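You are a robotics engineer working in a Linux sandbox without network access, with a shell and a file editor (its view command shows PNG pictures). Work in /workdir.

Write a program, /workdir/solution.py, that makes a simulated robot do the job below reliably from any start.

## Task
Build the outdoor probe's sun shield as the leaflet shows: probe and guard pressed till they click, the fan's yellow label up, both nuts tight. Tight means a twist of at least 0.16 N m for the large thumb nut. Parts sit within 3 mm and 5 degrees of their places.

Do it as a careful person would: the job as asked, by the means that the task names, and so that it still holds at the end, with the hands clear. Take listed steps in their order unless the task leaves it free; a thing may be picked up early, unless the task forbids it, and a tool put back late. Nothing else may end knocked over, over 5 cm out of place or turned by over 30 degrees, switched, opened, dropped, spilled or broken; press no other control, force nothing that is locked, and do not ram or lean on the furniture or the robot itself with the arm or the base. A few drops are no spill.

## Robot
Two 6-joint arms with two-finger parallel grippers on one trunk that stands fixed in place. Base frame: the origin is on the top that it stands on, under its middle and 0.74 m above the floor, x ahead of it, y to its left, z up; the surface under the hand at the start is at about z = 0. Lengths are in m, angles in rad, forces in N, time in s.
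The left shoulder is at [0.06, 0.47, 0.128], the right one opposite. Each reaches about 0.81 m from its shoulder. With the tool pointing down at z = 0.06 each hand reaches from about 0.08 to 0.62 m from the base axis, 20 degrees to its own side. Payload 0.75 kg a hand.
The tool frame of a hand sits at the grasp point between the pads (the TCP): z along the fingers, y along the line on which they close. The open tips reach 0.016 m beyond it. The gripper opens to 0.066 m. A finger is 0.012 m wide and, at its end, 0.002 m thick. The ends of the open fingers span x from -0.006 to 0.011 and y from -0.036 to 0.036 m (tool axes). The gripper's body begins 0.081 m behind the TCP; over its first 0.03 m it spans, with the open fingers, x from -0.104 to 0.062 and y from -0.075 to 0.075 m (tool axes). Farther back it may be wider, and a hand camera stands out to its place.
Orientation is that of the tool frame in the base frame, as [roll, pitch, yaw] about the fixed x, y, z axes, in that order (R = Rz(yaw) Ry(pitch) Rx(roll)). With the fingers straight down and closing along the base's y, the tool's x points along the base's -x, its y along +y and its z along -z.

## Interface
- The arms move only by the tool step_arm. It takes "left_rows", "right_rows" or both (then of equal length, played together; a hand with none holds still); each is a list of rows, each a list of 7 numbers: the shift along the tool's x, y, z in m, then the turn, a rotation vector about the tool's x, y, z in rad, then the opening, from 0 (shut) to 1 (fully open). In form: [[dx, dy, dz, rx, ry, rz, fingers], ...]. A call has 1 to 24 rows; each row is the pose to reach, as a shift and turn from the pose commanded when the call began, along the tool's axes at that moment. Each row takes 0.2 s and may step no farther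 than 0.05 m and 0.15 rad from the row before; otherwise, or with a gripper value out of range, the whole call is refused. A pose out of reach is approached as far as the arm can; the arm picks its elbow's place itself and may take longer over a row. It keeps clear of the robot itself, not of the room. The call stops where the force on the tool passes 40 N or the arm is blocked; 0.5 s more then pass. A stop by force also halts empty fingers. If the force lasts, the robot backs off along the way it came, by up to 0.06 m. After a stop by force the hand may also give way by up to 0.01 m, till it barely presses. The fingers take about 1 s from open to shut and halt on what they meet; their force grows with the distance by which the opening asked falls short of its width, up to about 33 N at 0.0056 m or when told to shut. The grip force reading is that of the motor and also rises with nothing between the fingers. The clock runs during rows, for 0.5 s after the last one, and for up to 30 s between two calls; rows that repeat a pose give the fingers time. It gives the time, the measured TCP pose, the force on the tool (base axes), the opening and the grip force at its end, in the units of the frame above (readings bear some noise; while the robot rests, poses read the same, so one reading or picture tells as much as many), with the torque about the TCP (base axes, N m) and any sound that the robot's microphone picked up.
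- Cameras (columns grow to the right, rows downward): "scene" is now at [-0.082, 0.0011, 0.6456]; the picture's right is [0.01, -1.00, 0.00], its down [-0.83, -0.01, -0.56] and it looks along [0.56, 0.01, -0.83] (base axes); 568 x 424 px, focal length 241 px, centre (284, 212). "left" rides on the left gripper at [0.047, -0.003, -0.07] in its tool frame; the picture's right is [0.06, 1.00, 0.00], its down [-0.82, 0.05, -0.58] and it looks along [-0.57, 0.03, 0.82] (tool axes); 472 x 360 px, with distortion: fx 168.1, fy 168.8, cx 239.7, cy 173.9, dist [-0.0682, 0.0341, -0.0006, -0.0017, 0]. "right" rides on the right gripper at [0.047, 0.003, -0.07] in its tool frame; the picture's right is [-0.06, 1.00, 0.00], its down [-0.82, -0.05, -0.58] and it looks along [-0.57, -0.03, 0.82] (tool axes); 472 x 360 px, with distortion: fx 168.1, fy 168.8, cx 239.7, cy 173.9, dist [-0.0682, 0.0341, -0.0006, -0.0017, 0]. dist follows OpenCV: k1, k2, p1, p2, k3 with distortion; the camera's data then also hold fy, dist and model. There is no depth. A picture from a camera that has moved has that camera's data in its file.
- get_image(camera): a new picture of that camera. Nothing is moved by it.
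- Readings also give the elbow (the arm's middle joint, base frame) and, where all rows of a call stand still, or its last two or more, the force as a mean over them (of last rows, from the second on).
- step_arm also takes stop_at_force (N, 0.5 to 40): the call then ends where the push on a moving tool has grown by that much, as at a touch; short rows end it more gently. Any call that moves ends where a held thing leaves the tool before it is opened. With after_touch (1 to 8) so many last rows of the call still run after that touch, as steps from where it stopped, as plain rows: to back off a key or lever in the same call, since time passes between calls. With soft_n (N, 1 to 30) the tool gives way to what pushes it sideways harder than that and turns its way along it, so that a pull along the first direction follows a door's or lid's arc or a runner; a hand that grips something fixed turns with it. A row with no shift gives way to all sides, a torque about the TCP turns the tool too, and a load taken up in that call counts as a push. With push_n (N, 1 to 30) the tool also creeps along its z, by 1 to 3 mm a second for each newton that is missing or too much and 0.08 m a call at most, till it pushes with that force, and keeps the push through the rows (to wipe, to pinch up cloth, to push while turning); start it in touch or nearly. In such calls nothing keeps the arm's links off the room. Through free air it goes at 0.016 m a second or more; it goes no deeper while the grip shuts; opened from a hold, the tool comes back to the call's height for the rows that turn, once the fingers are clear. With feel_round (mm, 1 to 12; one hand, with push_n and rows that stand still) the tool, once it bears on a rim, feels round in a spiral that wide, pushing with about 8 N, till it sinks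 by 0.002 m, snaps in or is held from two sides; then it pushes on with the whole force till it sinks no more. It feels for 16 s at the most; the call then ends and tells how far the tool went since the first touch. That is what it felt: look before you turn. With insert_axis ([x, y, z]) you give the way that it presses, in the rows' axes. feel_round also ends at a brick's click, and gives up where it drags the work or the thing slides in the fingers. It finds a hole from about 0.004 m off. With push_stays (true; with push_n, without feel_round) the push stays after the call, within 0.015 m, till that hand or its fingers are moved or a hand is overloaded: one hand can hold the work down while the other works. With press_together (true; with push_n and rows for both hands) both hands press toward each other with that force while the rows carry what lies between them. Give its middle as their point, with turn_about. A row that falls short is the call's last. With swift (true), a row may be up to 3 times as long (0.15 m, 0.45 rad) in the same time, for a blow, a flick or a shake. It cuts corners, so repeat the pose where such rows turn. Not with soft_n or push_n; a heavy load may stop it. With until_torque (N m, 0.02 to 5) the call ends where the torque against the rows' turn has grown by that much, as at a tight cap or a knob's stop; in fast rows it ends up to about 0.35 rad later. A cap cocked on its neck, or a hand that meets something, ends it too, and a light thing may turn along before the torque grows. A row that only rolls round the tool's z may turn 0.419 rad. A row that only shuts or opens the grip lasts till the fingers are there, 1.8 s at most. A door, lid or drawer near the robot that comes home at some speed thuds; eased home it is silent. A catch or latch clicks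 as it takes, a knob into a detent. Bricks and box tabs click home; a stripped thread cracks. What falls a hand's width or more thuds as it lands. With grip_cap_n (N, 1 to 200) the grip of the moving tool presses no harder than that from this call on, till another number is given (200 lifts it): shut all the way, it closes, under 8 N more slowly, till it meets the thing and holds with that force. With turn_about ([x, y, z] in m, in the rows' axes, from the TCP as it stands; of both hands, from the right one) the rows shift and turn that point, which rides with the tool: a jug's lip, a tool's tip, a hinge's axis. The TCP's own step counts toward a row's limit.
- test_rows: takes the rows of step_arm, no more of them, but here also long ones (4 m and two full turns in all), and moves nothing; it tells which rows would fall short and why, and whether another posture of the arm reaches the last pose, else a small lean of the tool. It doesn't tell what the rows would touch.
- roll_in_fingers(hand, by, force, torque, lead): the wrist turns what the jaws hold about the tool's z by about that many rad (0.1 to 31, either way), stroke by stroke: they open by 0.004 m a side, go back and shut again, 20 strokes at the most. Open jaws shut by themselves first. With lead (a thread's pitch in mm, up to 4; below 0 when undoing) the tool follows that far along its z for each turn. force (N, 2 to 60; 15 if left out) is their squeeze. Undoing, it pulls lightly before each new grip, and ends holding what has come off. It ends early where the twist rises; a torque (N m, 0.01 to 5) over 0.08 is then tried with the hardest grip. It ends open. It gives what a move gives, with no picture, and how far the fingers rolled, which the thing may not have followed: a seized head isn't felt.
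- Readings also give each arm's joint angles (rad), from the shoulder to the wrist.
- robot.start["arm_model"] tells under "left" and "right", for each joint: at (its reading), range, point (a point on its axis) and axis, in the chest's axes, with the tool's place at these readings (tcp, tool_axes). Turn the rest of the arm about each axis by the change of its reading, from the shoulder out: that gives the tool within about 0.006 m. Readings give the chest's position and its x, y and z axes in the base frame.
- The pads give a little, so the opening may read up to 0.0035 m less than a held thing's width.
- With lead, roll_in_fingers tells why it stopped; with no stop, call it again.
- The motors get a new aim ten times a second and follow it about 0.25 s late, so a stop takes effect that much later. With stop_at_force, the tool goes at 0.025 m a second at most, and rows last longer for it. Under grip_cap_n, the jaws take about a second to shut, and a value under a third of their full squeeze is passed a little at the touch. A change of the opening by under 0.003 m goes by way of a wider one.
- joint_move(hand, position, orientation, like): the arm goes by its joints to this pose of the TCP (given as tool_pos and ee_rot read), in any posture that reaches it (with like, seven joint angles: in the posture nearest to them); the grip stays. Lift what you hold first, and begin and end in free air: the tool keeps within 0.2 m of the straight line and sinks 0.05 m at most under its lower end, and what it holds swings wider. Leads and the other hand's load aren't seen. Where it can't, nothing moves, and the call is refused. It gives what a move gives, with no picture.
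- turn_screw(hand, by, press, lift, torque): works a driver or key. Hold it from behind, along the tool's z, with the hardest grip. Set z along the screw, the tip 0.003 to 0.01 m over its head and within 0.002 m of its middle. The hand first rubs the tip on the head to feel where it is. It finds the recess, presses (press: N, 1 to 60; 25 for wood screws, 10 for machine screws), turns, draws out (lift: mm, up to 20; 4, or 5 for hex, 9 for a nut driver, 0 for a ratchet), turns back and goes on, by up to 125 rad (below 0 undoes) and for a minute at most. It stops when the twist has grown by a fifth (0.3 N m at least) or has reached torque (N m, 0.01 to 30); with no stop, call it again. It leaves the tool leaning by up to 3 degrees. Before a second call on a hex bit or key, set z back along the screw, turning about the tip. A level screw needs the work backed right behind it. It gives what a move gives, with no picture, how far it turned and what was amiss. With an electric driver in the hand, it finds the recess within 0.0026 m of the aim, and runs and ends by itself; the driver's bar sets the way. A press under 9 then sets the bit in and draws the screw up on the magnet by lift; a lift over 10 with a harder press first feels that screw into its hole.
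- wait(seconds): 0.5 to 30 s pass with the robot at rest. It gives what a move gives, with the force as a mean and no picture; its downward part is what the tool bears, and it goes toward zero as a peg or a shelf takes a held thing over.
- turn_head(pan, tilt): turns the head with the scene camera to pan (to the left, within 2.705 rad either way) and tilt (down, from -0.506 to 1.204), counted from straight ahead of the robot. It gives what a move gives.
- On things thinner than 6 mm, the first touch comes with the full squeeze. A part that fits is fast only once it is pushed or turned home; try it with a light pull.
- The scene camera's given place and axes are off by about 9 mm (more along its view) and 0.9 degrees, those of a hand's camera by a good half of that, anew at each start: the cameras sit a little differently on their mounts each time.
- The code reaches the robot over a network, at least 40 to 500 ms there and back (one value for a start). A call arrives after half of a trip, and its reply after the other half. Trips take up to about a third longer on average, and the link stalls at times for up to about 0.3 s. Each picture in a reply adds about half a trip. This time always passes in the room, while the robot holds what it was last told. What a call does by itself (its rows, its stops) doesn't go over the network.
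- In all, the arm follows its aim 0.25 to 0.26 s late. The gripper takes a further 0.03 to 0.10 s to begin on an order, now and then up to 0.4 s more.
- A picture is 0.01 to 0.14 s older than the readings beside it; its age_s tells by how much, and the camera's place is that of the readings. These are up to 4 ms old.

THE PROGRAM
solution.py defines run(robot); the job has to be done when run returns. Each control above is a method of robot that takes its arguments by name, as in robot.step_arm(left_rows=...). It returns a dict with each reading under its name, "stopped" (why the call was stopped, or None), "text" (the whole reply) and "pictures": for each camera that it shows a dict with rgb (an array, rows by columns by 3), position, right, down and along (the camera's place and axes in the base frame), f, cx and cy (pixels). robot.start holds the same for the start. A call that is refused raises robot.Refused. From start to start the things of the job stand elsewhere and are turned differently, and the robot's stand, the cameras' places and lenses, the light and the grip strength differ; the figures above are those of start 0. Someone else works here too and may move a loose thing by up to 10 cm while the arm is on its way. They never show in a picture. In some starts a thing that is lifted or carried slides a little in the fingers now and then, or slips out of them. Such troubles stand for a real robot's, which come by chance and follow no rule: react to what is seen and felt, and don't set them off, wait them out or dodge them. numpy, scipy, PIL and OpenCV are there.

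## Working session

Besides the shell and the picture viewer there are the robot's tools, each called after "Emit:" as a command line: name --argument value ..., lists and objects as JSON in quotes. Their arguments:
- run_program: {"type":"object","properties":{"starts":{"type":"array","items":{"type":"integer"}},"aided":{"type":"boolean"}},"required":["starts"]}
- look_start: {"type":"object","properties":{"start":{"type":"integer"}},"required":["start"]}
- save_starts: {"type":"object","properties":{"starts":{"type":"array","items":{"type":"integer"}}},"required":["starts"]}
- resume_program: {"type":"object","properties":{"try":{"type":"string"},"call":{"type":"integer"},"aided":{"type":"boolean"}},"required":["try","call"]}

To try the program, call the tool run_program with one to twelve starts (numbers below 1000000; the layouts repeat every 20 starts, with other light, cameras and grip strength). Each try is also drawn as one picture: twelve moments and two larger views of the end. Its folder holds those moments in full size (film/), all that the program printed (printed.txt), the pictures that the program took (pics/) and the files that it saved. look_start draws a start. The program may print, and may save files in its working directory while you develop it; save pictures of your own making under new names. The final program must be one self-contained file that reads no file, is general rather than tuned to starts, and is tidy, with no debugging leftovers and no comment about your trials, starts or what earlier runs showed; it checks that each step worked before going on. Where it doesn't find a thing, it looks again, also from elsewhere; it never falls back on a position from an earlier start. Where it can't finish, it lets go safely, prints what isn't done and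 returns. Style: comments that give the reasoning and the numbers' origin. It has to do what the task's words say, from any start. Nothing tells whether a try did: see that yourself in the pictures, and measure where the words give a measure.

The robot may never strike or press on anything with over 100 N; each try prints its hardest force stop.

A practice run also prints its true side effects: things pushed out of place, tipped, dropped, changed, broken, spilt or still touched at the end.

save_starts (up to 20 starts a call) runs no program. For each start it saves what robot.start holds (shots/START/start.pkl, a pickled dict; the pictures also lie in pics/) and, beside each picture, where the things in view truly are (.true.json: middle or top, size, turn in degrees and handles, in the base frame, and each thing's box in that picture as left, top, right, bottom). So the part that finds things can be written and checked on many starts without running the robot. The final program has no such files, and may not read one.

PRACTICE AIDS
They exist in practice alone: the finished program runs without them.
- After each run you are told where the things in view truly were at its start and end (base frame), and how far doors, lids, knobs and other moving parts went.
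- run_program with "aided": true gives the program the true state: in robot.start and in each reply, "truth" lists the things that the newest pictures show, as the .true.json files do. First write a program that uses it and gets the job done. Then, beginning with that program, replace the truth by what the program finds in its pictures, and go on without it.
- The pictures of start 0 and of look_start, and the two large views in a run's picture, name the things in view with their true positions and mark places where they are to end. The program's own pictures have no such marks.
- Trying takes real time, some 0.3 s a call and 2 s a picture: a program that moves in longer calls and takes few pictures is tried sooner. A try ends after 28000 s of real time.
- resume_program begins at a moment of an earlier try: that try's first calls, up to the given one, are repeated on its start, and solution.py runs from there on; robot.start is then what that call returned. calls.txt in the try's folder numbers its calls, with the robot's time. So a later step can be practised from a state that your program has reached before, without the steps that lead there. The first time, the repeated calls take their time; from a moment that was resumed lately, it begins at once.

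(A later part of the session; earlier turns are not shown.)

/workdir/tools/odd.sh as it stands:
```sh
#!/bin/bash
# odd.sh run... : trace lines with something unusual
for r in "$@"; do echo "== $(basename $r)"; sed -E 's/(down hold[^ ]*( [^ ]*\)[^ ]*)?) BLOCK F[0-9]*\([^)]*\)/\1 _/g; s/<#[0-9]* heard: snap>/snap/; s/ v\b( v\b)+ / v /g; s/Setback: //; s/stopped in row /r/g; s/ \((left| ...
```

Emit:
run_program --starts '[157,159,160,163,164,165,166]' --aided true

```text
start 157: the program ran to its end; ended at 528 s after 186 calls; force stops 0; side effects: none; picture: runs/031_start157/film.png
truly, at the start (base frame, m): shield foot middle [0.386, 0.083, 0.073], turned -6.0 degrees; louvre ring middle [0.301, 0.449, 0.012], turned -91.0 degrees; short spacer middle [0.172, -0.252, 0.008], turned 79.0 degrees; louvre ring middle [0.161, 0.241, 0.007], turned -10.0 degrees; short spacer middle [0.346, -0.302, 0.008], turned -27.0 degrees; short spacer middle [0.505, 0.173, 0.008], turned -151.0 degrees; louvre ring middle [0.441, 0.445, 0.012], turned -91.0 degrees; short spacer middle [0.375, -0.27, 0.013], turned 37.0 degrees; short spacer middle [0.349, -0.051, 0.013], turned 22.0 degrees; fan deck middle [0.438, 0.305, 0.017], turned -91.0 degrees; small fan middle [0.29, -0.066, 0.015], turned -158.0 degrees; shield roof middle [0.432, -0.083, 0.019], turned -90.0 degrees; long spacer middle [0.278, -0.165, 0.024], turned 76.0 degrees; long spacer middle [0.432, -0.197, 0.024], turned -89.0 degrees; long probe middle [0.126, -0.121, 0.022], turned 37.0 degrees; sintered probe guard middle [0.229, 0.042, 0.013], turned -155.0 degrees
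truly, at the end (base frame, m): shield foot middle [0.386, 0.083, 0.073], turned -6.0 degrees; louvre ring middle [0.301, 0.449, 0.012], turned -91.0 degrees; louvre ring middle [0.161, 0.241, 0.007], turned -10.0 degrees; louvre ring middle [0.441, 0.445, 0.012], turned -91.0 degrees; short spacer middle [0.375, -0.27, 0.013], turned 37.0 degrees; fan deck middle [0.438, 0.305, 0.017], turned -91.0 degrees; small fan middle [0.235, 0.132, 0.01], turned -90.0 degrees; shield roof middle [0.432, -0.083, 0.019], turned -90.0 degrees; long spacer middle [0.278, -0.165, 0.024], turned 76.0 degrees; long spacer middle [0.432, -0.197, 0.024], turned -89.0 degrees; sintered probe guard middle [0.195, 0.057, 0.013], turned -102.0 degrees; large thumb nut middle [0.523, -0.183, 0.009], turned 56.0 degrees; large thumb nut middle [0.522, -0.233, 0.009], turned 50.0 degrees; green parts board middle [0.37, 0.377, 0.005], turned -91.0 degrees; green t-shirt middle [0.307, -0.488, 0.039], its own corners (two of the hem, then the upper outer ends) [[0.388, -0.492, 0.006], [0.312, -0.511, 0.005], [0.291, -0.39, 0.005], [0.368, -0.561, 0.007]], the middle of its top edge [0.215, -0.435, 0.006], 17% lying open; washing basket middle [0.422, -0.478, 0.043], turned -90.0 degrees
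Setback: the louvre ring is not as it was
real 717 s cpu 122 s

start 159: the program ran to its end; ended at 738 s after 265 calls; force stops 0; side effects: none; picture: runs/031_start159/film.png
truly, at the start (base frame, m): shield foot middle [0.397, 0.117, 0.073], turned -96.0 degrees; louvre ring middle [0.3, 0.446, 0.012], turned -88.0 degrees; short spacer middle [0.171, -0.121, 0.008], turned -6.0 degrees; short spacer middle [0.27, -0.151, 0.013], turned 26.0 degrees; louvre ring middle [0.19, 0.184, 0.007], turned -135.0 degrees; short spacer middle [0.344, 0.016, 0.008], turned -126.0 degrees; short spacer middle [0.277, -0.083, 0.013], turned 114.0 degrees; louvre ring middle [0.44, 0.451, 0.012], turned -88.0 degrees; short spacer middle [0.331, -0.036, 0.013], turned 106.0 degrees; short spacer middle [0.405, -0.2, 0.013], turned -81.0 degrees; fan deck middle [0.368, 0.297, 0.017], turned 75.0 degrees; small fan middle [0.131, -0.009, 0.01], turned 136.0 degrees; shield roof middle [0.432, -0.083, 0.019], turned -90.0 degrees; long spacer middle [0.282, 0.049, 0.019], turned -115.0 degrees; long spacer middle [0.157, -0.282, 0.019], turned 179.0 degrees; long probe middle [0.141, -0.125, 0.022], turned -95.0 degrees
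truly, at the end (base frame, m): shield foot middle [0.397, 0.117, 0.073], turned -96.0 degrees; louvre ring middle [0.619, 0.473, 0.007], turned -180.0 degrees; short spacer middle [0.171, -0.121, 0.008], turned -6.0 degrees; short spacer middle [0.27, -0.151, 0.013], turned 26.0 degrees; louvre ring middle [0.19, 0.184, 0.007], turned -135.0 degrees; short spacer middle [0.171, -0.07, 0.008], turned 98.0 degrees; louvre ring middle [0.442, 0.452, 0.012], turned -89.0 degrees; short spacer middle [0.331, -0.036, 0.013], turned 106.0 degrees; short spacer middle [0.405, -0.2, 0.013], turned -81.0 degrees; fan deck middle [0.368, 0.297, 0.017], turned 75.0 degrees; small fan middle [0.131, -0.009, 0.01], turned 136.0 degrees; shield roof middle [0.432, -0.083, 0.019], turned -90.0 degrees; long spacer middle [0.282, 0.051, 0.019], turned -7.0 degrees; long spacer middle [0.157, -0.282, 0.019], turned 179.0 degrees; long probe middle [0.141, -0.125, 0.022], turned -95.0 degrees; sintered probe guard middle [0.231, 0.042, 0.013], turned 111.0 degrees
Setback: the louvre ring has slipped out of the fingers
real 988 s cpu 198 s

start 160: the program ran to its end; ended at 821 s after 316 calls; force stops 0; side effects: none; picture: runs/031_start160/film.png
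truly, at the start (base frame, m): shield foot middle [0.367, 0.107, 0.073], turned -90.0 degrees; louvre ring middle [0.269, 0.362, 0.012], turned 20.0 degrees; short spacer middle [0.276, -0.041, 0.013], turned -76.0 degrees; louvre ring middle [0.231, 0.134, 0.007], turned 90.0 degrees; short spacer middle [0.34, -0.149, 0.013], turned -76.0 degrees; louvre ring middle [0.409, 0.444, 0.012], turned -85.0 degrees; short spacer middle [0.422, 0.004, 0.008], turned -77.0 degrees; fan deck middle [0.421, 0.305, 0.017], turned -85.0 degrees; small fan middle [0.485, 0.096, 0.01], turned 47.0 degrees; shield roof middle [0.432, -0.083, 0.019], turned -90.0 degrees; long spacer middle [0.37, -0.304, 0.019], turned 140.0 degrees; long spacer middle [0.373, -0.187, 0.024], turned 149.0 degrees; long probe middle [0.178, -0.209, 0.022], turned -161.0 degrees; sintered probe guard middle [0.233, 0.224, 0.018], turned 169.0 degrees; large thumb nut middle [0.098, -0.157, 0.007], turned 95.0 degrees; large thumb nut middle [0.242, 0.039, 0.007], turned -136.0 degrees
truly, at the end (base frame, m): shield foot middle [0.367, 0.107, 0.073], turned -90.0 degrees; louvre ring middle [0.307, 0.339, 0.012], turned 1.0 degrees; short spacer middle [0.4, -0.283, 0.013], turned 159.0 degrees; louvre ring middle [0.231, 0.134, 0.007], turned 90.0 degrees; short spacer middle [0.34, -0.149, 0.013], turned -76.0 degrees; louvre ring middle [0.409, 0.444, 0.012], turned -85.0 degrees; short spacer middle [0.422, 0.004, 0.008], turned -77.0 degrees; short spacer middle [0.458, -0.261, 0.013], turned -53.0 degrees; fan deck middle [0.423, 0.304, 0.017], turned -84.0 degrees; small fan middle [0.116, 0.2, 0.01], turned 0.0 degrees; shield roof middle [0.432, -0.083, 0.019], turned -90.0 degrees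; long spacer middle [0.37, -0.304, 0.019], turned 140.0 degrees; long spacer middle [0.373, -0.187, 0.024], turned 149.0 degrees; long probe middle [0.178, -0.209, 0.022], turned -161.0 degrees; sintered probe guard middle [0.233, 0.224, 0.018], turned 169.0 degrees; large thumb nut middle [0.163, -0.047, 0.007], turned -130.0 degrees
Setback: there is no free way for the hand
Setback: the fan is not as it was
Setback: no hand can take the fan
Setback: the louvre ring has slipped out of the fingers
real 1082 s cpu 225 s

start 163: the program ran to its end; ended at 589 s after 256 calls; force stops 0; side effects: none; picture: runs/031_start163/film.png
truly, at the start (base frame, m): shield foot middle [0.393, 0.071, 0.073], turned 172.0 degrees; louvre ring middle [0.284, 0.391, 0.012], turned -92.0 degrees; short spacer middle [0.232, -0.032, 0.008], turned -51.0 degrees; louvre ring middle [0.28, 0.251, 0.012], turned -92.0 degrees; short spacer middle [0.316, -0.353, 0.008], turned -110.0 degrees; short spacer middle [0.437, -0.244, 0.013], turned 164.0 degrees; louvre ring middle [0.423, 0.387, 0.012], turned -92.0 degrees; short spacer middle [0.256, 0.08, 0.008], turned -111.0 degrees; fan deck middle [0.419, 0.247, 0.017], turned -92.0 degrees; small fan middle [0.296, -0.277, 0.015], turned 121.0 degrees; shield roof middle [0.432, -0.133, 0.019], turned -90.0 degrees; long spacer middle [0.616, -0.315, 0.019], turned -77.0 degrees; long spacer middle [0.215, -0.336, 0.019], turned -78.0 degrees; sintered probe guard middle [0.293, -0.219, 0.018], turned -36.0 degrees; large thumb nut middle [0.32, -0.178, 0.012], turned -177.0 degrees; large thumb nut middle [0.482, -0.32, 0.012], turned -160.0 degrees
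truly, at the end (base frame, m): shield foot middle [0.393, 0.071, 0.073], turned 172.0 degrees; louvre ring middle [0.282, 0.388, 0.012], turned -91.0 degrees; short spacer middle [0.156, 0.033, 0.008], turned -50.0 degrees; short spacer middle [0.232, -0.032, 0.008], turned -51.0 degrees; louvre ring middle [0.28, 0.251, 0.012], turned -92.0 degrees; short spacer middle [0.316, -0.353, 0.008], turned -110.0 degrees; short spacer middle [0.437, -0.244, 0.013], turned 164.0 degrees; louvre ring middle [0.423, 0.387, 0.012], turned -92.0 degrees; short spacer middle [0.256, 0.08, 0.008], turned -111.0 degrees; fan deck middle [0.419, 0.247, 0.017], turned -92.0 degrees; small fan middle [0.148, -0.049, 0.01], turned 1.0 degrees; shield roof middle [0.432, -0.133, 0.019], turned -90.0 degrees; long spacer middle [0.616, -0.315, 0.019], turned -77.0 degrees; long spacer middle [0.28, -0.112, 0.024], turned -23.0 degrees; long probe middle [0.129, 0.096, 0.022], turned -37.0 degrees; sintered probe guard middle [0.21, 0.02, 0.013], turned -124.0 degrees
Setback: there is no room to set the fan down
Setback: the long spacer is turned otherwise than it seemed
Setback: the louvre ring has slipped out of the fingers
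real 861 s cpu 172 s

start 164: the program ran to its end; ended at 561 s after 228 calls; force stops 0; side effects: none; picture: runs/031_start164/film.png
truly, at the start (base frame, m): shield foot middle [0.362, 0.098, 0.073], turned 101.0 degrees; louvre ring middle [0.263, 0.446, 0.012], turned -85.0 degrees; short spacer middle [0.233, -0.283, 0.013], turned 61.0 degrees; short spacer middle [0.581, -0.189, 0.008], turned 164.0 degrees; louvre ring middle [0.275, 0.307, 0.012], turned -85.0 degrees; short spacer middle [0.266, -0.073, 0.013], turned 139.0 degrees; short spacer middle [0.155, -0.189, 0.008], turned -24.0 degrees; louvre ring middle [0.402, 0.459, 0.012], turned -85.0 degrees; short spacer middle [0.329, -0.272, 0.013], turned -159.0 degrees; short spacer middle [0.663, -0.206, 0.008], turned 135.0 degrees; fan deck middle [0.415, 0.32, 0.017], turned -85.0 degrees; small fan middle [0.219, 0.122, 0.01], turned 40.0 degrees; shield roof middle [0.432, -0.083, 0.019], turned -90.0 degrees; long spacer middle [0.272, -0.028, 0.024], turned 29.0 degrees; long spacer middle [0.269, -0.259, 0.024], turned 133.0 degrees; long probe middle [0.521, -0.148, 0.022], turned -22.0 degrees
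truly, at the end (base frame, m): shield foot middle [0.362, 0.098, 0.073], turned 101.0 degrees; louvre ring middle [0.362, 0.304, 0.031], turned -84.0 degrees; short spacer middle [0.233, -0.283, 0.013], turned 61.0 degrees; louvre ring middle [0.275, 0.307, 0.012], turned -85.0 degrees; louvre ring middle [0.402, 0.459, 0.012], turned -85.0 degrees; short spacer middle [0.329, -0.272, 0.013], turned -159.0 degrees; fan deck middle [0.415, 0.32, 0.017], turned -85.0 degrees; small fan middle [0.137, 0.113, 0.01], turned 90.0 degrees; shield roof middle [0.432, -0.083, 0.019], turned -90.0 degrees; long spacer middle [0.272, -0.028, 0.024], turned 29.0 degrees; long spacer middle [0.269, -0.259, 0.024], turned 133.0 degrees; sintered probe guard middle [0.294, -0.113, 0.018], turned 90.0 degrees; large thumb nut middle [0.49, 0.098, 0.007], turned 149.0 degrees; large thumb nut middle [0.107, -0.209, 0.007], turned -148.0 degrees; green t-shirt middle [0.307, -0.488, 0.039], its own corners (two of the hem, then the upper outer ends) [[0.388, -0.493, 0.006], [0.312, -0.511, 0.005], [0.291, -0.39, 0.005], [0.368, -0.561, 0.007]], the middle of its top edge [0.215, -0.435, 0.006], 17% lying open; washing basket middle [0.422, -0.478, 0.043], turned -90.0 degrees
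Setback: the louvre ring has slipped out of the fingers
real 773 s cpu 170 s

start 165: the program ran to its end; ended at 648 s after 254 calls; force stops 0; side effects: none; picture: runs/031_start165/film.png
truly, at the start (base frame, m): shield foot middle [0.378, 0.105, 0.073], turned -89.0 degrees; louvre ring middle [0.263, 0.444, 0.012], turned -83.0 degrees; short spacer middle [0.134, -0.089, 0.008], turned 27.0 degrees; short spacer middle [0.335, -0.021, 0.013], turned 175.0 degrees; louvre ring middle [0.28, 0.305, 0.012], turned -83.0 degrees; short spacer middle [0.152, -0.195, 0.008], turned -132.0 degrees; short spacer middle [0.196, -0.053, 0.008], turned 26.0 degrees; louvre ring middle [0.402, 0.461, 0.012], turned -83.0 degrees; short spacer middle [0.269, 0.193, 0.008], turned -50.0 degrees; short spacer middle [0.5, 0.026, 0.008], turned 2.0 degrees; fan deck middle [0.419, 0.322, 0.017], turned -83.0 degrees; small fan middle [0.42, -0.218, 0.015], turned -94.0 degrees; shield roof middle [0.432, -0.083, 0.019], turned -90.0 degrees; long spacer middle [0.47, 0.106, 0.019], turned 129.0 degrees; long spacer middle [0.281, -0.111, 0.024], turned 33.0 degrees; long probe middle [0.5, 0.072, 0.022], turned -5.0 degrees
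truly, at the end (base frame, m): shield foot middle [0.378, 0.105, 0.073], turned -89.0 degrees; louvre ring middle [0.093, 0.183, 0.007], turned -51.0 degrees; short spacer middle [0.335, -0.021, 0.013], turned 175.0 degrees; louvre ring middle [0.28, 0.302, 0.012], turned -81.0 degrees; short spacer middle [0.152, -0.195, 0.008], turned -132.0 degrees; louvre ring middle [0.402, 0.461, 0.012], turned -83.0 degrees; short spacer middle [0.277, 0.051, 0.008], turned 22.0 degrees; fan deck middle [0.419, 0.322, 0.017], turned -83.0 degrees; small fan middle [0.226, 0.111, 0.01], turned -90.0 degrees; shield roof middle [0.432, -0.083, 0.019], turned -90.0 degrees; long spacer middle [0.47, 0.106, 0.019], turned 129.0 degrees; long spacer middle [0.281, -0.111, 0.024], turned 34.0 degrees; long probe middle [0.5, 0.072, 0.022], turned -5.0 degrees; sintered probe guard middle [0.24, -0.179, 0.018], turned -99.0 degrees; large thumb nut middle [0.138, 0.111, 0.007], turned 144.0 degrees; large thumb nut middle [0.279, -0.262, 0.012], turned -104.0 degrees
Setback: the thumb nut is turned otherwise than it seemed
Setback: the louvre ring has slipped out of the fingers
real 941 s cpu 213 s

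start 166: the program ran to its end; ended at 630 s after 233 calls; force stops 0; side effects: none; picture: runs/031_start166/film.png
truly, at the start (base frame, m): shield foot middle [0.253, 0.106, 0.073], turned -7.0 degrees; louvre ring middle [0.303, 0.432, 0.012], turned -90.0 degrees; short spacer middle [0.546, -0.166, 0.008], turned -69.0 degrees; louvre ring middle [0.302, 0.292, 0.012], turned -90.0 degrees; short spacer middle [0.253, -0.03, 0.013], turned 143.0 degrees; short spacer middle [0.27, -0.194, 0.013], turned 58.0 degrees; louvre ring middle [0.443, 0.431, 0.012], turned -90.0 degrees; short spacer middle [0.43, 0.007, 0.008], turned 172.0 degrees; short spacer middle [0.167, -0.281, 0.008], turned -166.0 degrees; fan deck middle [0.442, 0.291, 0.017], turned -90.0 degrees; small fan middle [0.343, -0.218, 0.015], turned 18.0 degrees; shield roof middle [0.432, -0.083, 0.019], turned -90.0 degrees; long spacer middle [0.45, 0.045, 0.019], turned -3.0 degrees; long spacer middle [0.385, -0.279, 0.024], turned -93.0 degrees; long probe middle [0.233, -0.146, 0.027], turned -96.0 degrees; sintered probe guard middle [0.102, -0.086, 0.013], turned -55.0 degrees
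truly, at the end (base frame, m): shield foot middle [0.253, 0.106, 0.073], turned -7.0 degrees; louvre ring middle [0.346, 0.427, 0.019], turned -91.0 degrees; louvre ring middle [0.302, 0.292, 0.012], turned -90.0 degrees; short spacer middle [0.253, -0.03, 0.013], turned 143.0 degrees; short spacer middle [0.27, -0.194, 0.013], turned 58.0 degrees; louvre ring middle [0.446, 0.431, 0.012], turned -91.0 degrees; short spacer middle [0.43, 0.007, 0.008], turned 172.0 degrees; short spacer middle [0.185, 0.008, 0.008], turned 172.0 degrees; fan deck middle [0.442, 0.291, 0.017], turned -90.0 degrees; small fan middle [0.343, -0.218, 0.015], turned 18.0 degrees; shield roof middle [0.432, -0.083, 0.019], turned -90.0 degrees; long spacer middle [0.45, 0.045, 0.019], turned -3.0 degrees; long spacer middle [0.385, -0.279, 0.024], turned -93.0 degrees; long probe middle [0.233, -0.146, 0.027], turned -96.0 degrees; sintered probe guard middle [0.144, 0.053, 0.013], turned 3.0 degrees; large thumb nut middle [0.165, -0.051, 0.007], turned -6.0 degrees
Setback: the thumb nut is turned otherwise than it seemed
Setback: the thumb nut is turned otherwise than it seemed
Setback: the louvre ring has slipped out of the fingers
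real 907 s cpu 228 s
```

```bash
cd /workdir; PAT='\[|\*\*' W=560 tools/odd.sh runs/031*
```

```text
== 031_start157
probe guard #54 [L50#54 loc100 v o12.2] down hold100 _ @(171 -62 7)t90
    [R50#72 loc81(2 1 0)t90 v o12.0] down hold92 _ @(201 61 13) NOW(-6.2 -4.4 0.5)T0
short spacer #97 [L50#97 loc91 v o12.0] down hold80 _ @(170 -62 7)t90
    [R50#118 loc96t90 v o11.3] down hold78 v @(261 59 8) NOW(-6.7 -5.1 0.0)T0
fan #139 [R50#139 loc75(1 0 -1) v o38.9] down hold92 v @(140 120 20)t90
    [L50#155 loc78(-1 1 -1)t90 v o38.9] down hold72(-1 0 -1)t3 v @(241 140 10) NOW(-5.5 -7.6 0.0)T0
louvre ring #177 [L0#177 loc11 loc11 EXAM#180 SEEK louvr 0.69 (439 316 12)t0 true(1.9 129.4 -0.1)T0 ** the louvre ring is not as it was ** ** real 717 s cpu 122 s **
== 031_start159
long spacer #55 [L50#55 loc87 v o11.5] down hold100 _ @(210 59 7)t90
    [L-30#74 loc73t90 v o11.2] down hold94 v @(281 49 19) NOW(1.4 2.0 0.0)T0
probe guard #96 [R50#96 loc100 v o11.5] down hold100 _ @(180 61 6)t90
    [L50#116 loc86(2 -1 1)t90 v o11.9] down hold92 _ @(230 40 12) NOW(1.1 2.4 0.5)T0
short spacer #138 [L50#138 loc68 v o11.5] down hold83 _ @(170 58 7)t90
    [L50#158 loc100t90 v o11.2] down hold76 _ @(170 -71 8) NOW(1.3 1.3 -0.0)T0
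louvre ring #180 [L0#180 loc100 loc100 v o32.4] <#189 DROP 11> ** the louvre ring has slipped out of the fingers **
    AGAIN#191 anc0 find_stack_and_boards97 find_stack_and_boards97 find_stack_and_boards96 find_stack_and_boards90 stk81 stk75 stk84 SEEK louvr 1.17 (393 432 27)t15 true(0.1 3.6 -3.2)T11 [L20#243 loc43(-0 1 -1)t15 loc57t15 v o33.1] down hold97(1 -1 1)t4 BLOCK F8(-0.0 0.3 0.4) @(620 470 7) NOW(-1.0 2.7 -0.0)T0 ** real 988 s cpu 198 s **
== 031_start160
short spacer #55 [L50#55 loc91(1 0 1) v o11.2] down hold86 _ @(160 -41 7)t90
    [R-40#75 loc96t90 v o11.2] down hold83 v @(169 20 8) NOW(4.6 1.4 -0.0)T0
thumb nut #95 [R50#95 loc80(-3 -1 2) v o23.4] down ** there is no free way for the hand ** down hold66 _ @(160 -49 7) [L50#116 loc84(-2 -1 1) v o23.4] down hold63(1 -0 -1) BLOCK F6(1.7 0.3 4.2) @(140 -122 13)t90
    [R50#134 loc87(1 2 1)t90 v o24.0] down hold64 v @(130 70 7) NOW(5.4 0.3 0.0)T0
fan #157 [L-30#157 loc0 EXAM#159 SEEK fan 0.98 (483 169 10)t0 true(4.1 -1.7 0.0)T0 ** the fan is not as it was ** [L-30#165 loc67 v o38.7] down hold49/61(0 -1 2)t5 v @(129 -130 20)t90
    ** no hand can take the fan ** AGAIN#182 find_stack_and_boards95 find_stack_and_boards95 find_stack_and_boards94 find_stack_and_boards95 stk87 stk78 stk85 SEEK fan 0.98 (131 -130 20)t90 true(4.5 0.7 0.0)T90 [R50#234 loc68(-1 -1 0)t90 v o38.7] down hold98t3 v @(110 200 10) NOW(5.8 0.1 0.0)T180
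louvre ring #253 [L0#253 loc99 loc99 v o32.6] <#262 DROP 12> ** the louvre ring has slipped out of the fingers **
    AGAIN#264 anc1 find_stack_and_boards94 find_stack_and_boards95 find_stack_and_boards96 find_stack_and_boards95 stk87 stk78 stk85 SEEK louvr 1.40 (301 340 12)t0 true(5.6 -0.9 0.1)T0 ** real 1082 s cpu 225 s **
== 031_start163
fan #54 [R-30#54 loc67 v(-0.5 -1.6 -0.7) o39.2] down ** there is no room to set the fan down ** down hold66 v @(150 -51 10) [R50#70 loc75 v(-1.8 -0.3 -0.6) o38.9] down hold79 v @(110 -150 20)t90
    [R50#86 loc85(-2 -0 -1)t90 v(-0.9 1.1 -0.5) o38.9] down hold78(-2 -0 1)t3 v(-0.7 1.0 -0.0) @(149 -50 10) NOW(-0.9 1.5 -0.0)T0
long spacer #107 [R50#107 loc74(1 1 0) v o11.8] down hold100(1 -0 -1) BLOCK F8(0.8 -0.2 0.8) @(280 21 7)t90
    [L-30#126 loc73t90 ** the long spacer is turned otherwise than it seemed ** [L-30#131 loc73t90 v o11.5] down hold79 _ @(280 -112 24) NOW(-0.5 -0.4 0.0)T0
probe guard #153 [R50#153 loc100 v(-1.0 0.7 -1.5) o12.2] down hold100t3 v(-1.2 -0.7 -0.0) @(280 19 7)t90
    [L50#169 loc74(-2 -0 0)t90 v o12.2] down hold85t3 _ @(211 20 13) NOW(-0.7 0.2 0.5)T0
louvre ring #194 [L0#194 loc100 loc100 v o32.6] <#203 DROP 7> ** the louvre ring has slipped out of the fingers **
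    AGAIN#205 anc0 find_stack_and_boards95 find_stack_and_boards96(1 -2 0) find_stack_and_boards98 find_stack_and_boards90 stk78 stk81 stk82 SEEK louvr 1.17 (282 388 12)t0 true(0.1 0.1 0.0)T0 ** real 861 s cpu 172 s **
== 031_start164
probe #55 [R50#55 loc63 v o10.2] down hold77 v @(170 39 6)t90
    [L-30#72 loc82t90 v o10.6] down hold83(1 0 -1)t5 BLOCK F8(1.0 -0.9 2.0) @(169 -21 22) NOW(-0.4 1.2 0.5)T0
short spacer #94 [R50#94 loc78(2 0 -1) v o11.4] down hold81 v @(160 -80 7)t90
    [R-40#109 loc70t90 v o11.2] down hold65t5 v @(180 39 8) NOW(-0.1 3.5 -0.0)T0
fan #127 [L50#127 loc82 v o38.9] down hold87 v @(150 -100 20)t90
    [R-40#144 loc65t90 v o38.9] down hold71/81(1 -3 -0)t13 v @(140 109 10) NOW(-2.9 3.8 -0.0)T0
louvre ring #165 [L0#165 loc90 loc92 v o32.5] <#174 DROP 14> ** the louvre ring has slipped out of the fingers **
    AGAIN#176 anc1 find_stack_and_boards95 find_stack_and_boards96 find_stack_and_boards92 find_stack_and_boards83 stk88 stk78 stk88 SEEK louvr 1.04 (362 302 34)t4 true(-0.5 1.8 -2.5)T5 ** real 773 s cpu 170 s **
== 031_start165
fan #55 [R50#55 loc85 v o38.9] down hold96(-1 0 3) v @(169 50 20)t90
    [L-40#71 loc88t90 v o38.7] down hold83 _ @(231 110 10) NOW(-4.9 1.1 0.0)T0
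short spacer #93 [R50#93 loc81 v(0.9 1.3 0.6) o11.2] down hold91(-1 -0 2) v @(180 20 7)t90
    [L50#110 loc98t90 v(1.2 0.5 0.8) o11.2] down hold75/85 v @(280 50 8) NOW(-2.9 1.3 -0.0)T0
thumb nut #131 [R50#131 loc76(-0 1 1) v o23.7] down hold76 _ @(179 31 12)t90
    [L50#149 loc88(2 1 1)t90 ** the thumb nut is turned otherwise than it seemed ** [L50#154 loc83(2 -0 0)t90 v o23.9] down hold74 _ @(140 110 7) NOW(-2.3 1.1 0.0)T0
louvre ring #173 [L0#173 loc93 loc93 v o32.6] <#182 DROP 13> ** the louvre ring has slipped out of the fingers **
    AGAIN#184 anc1 find_stack_and_boards96 find_stack_and_boards96(2 1 0) find_stack_and_boards94 find_stack_and_boards92 stk88 stk74 stk85 SEEK louvr 0.94 (312 330 26)t178 true(-3.2 1.1 -0.9)T180 [L-40#236 loc91t178 loc93t178 v o33.9] down hold12/24 v @(69 231 7) NOW(24.2 -48.0 0.0)T180 ** real 941 s cpu 213 s **
== 031_start166
thumb nut #54 [L50#54 loc89 v o22.9] down hold84(1 0 -2) BLOCK F8(0.9 0.1 4.5) @(160 19 13)t90
    [L50#71 loc94(-0 2 0)t90 ** the thumb nut is turned otherwise than it seemed ** [L50#74 loc94t90 ** Setback: the thumb nut is turned otherwise than it seemed ** [L50#76 loc88t90 v(1.3 0.1 0.8) o24.1] down hold70t4 v @(160 -50 7) NOW(5.4 -1.1 0.0)T0
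short spacer #96 [R50#96 loc87 v o12.0] down hold76 v @(140 49 7)t90
    [L50#111 loc96t90 v o11.1] down hold83 v @(181 10 8) NOW(4.0 -1.6 -0.0)T0
probe guard #136 [R50#136 loc97 v o12.0] down hold100 v @(161 -120 7)t90
    [R50#152 loc91t90 v o12.0] down hold100(2 -0 -1) BLOCK F7(1.3 0.6 2.9) @(140 51 12) NOW(4.4 1.6 0.5)T0
louvre ring #171 [L0#171 loc100 loc100 v o32.5] <#180 DROP 7> ** the louvre ring has slipped out of the fingers **
    AGAIN#182 anc1 find_stack_and_boards98 find_stack_and_boards97(1 -2 0) find_stack_and_boards89 find_stack_and_boards94 stk73 stk81 stk77 SEEK louvr 1.33 (341 429 19)t6 true(4.9 -2.2 0.3)T7 ** real 907 s cpu 228 s **
```

```bash
cd /workdir; ls; wc -l src/*; ls runs | tail -30; cat tools/build.sh tools/dev.sh tools/odd.sh
```

```text
__pycache__
dev
pics
runs
shots
solution.py
src
start0
tools
v
   139 src/10_geometry.py
   267 src/20_vision.py
   230 src/30_shapes.py
   276 src/40_arm.py
   215 src/50_room.py
   254 src/60_finding.py
   221 src/65_survey.py
   273 src/70_handling.py
   181 src/80_building.py
    84 src/85_nuts.py
    59 src/90_run.py
  2199 total
028_start123
028_start124
028_start125
028_start126
028_start127
028_start128
028_start135
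029_start140
029_start141
029_start142
029_start144
029_start145
029_start146
030_start149
030_start150
030_start151
030_start152
030_start153
030_start154
030_start156
030_start158
030_start161
030_start162
031_start157
031_start159
031_start160
031_start163
031_start164
031_start165
031_start166
#!/bin/bash
# build.sh [extra files...] : src + extras (+ recorder if any extra is given)
cd /workdir; if [ $# -gt 0 ]; then cat src/*.py "$@" dev/rec.py > solution.py; else cat src/*.py > solution.py; fi; python -m py_compile solution.py && wc -l solution.py
#!/bin/bash
/workdir/tools/build.sh dev/x_util.py dev/x_trace.py "$@"
#!/bin/bash
# odd.sh run... : trace lines with something unusual
for r in "$@"; do echo "== $(basename $r)"; sed -E 's/(down hold[^ ]*( [^ ]*\)[^ ]*)?) BLOCK F[0-9]*\([^)]*\)/\1 _/g; s/<#[0-9]* heard: snap>/snap/; s/ v\b( v\b)+ / v /g; s/Setback: //; s/stopped in row /r/g; s/ \((left|right) hand\): the held thing left the tool[^>]*/ LEFT/g' $r/trace.txt | grep -E "${PAT:-\*\*|NOTSEAT|<#[0-9]* [^t]}" | awk '{k=$0; gsub(/[0-9]/,"",k); if(k!=p) print; p=k}' | cut -c1-${W:-420}; done
```

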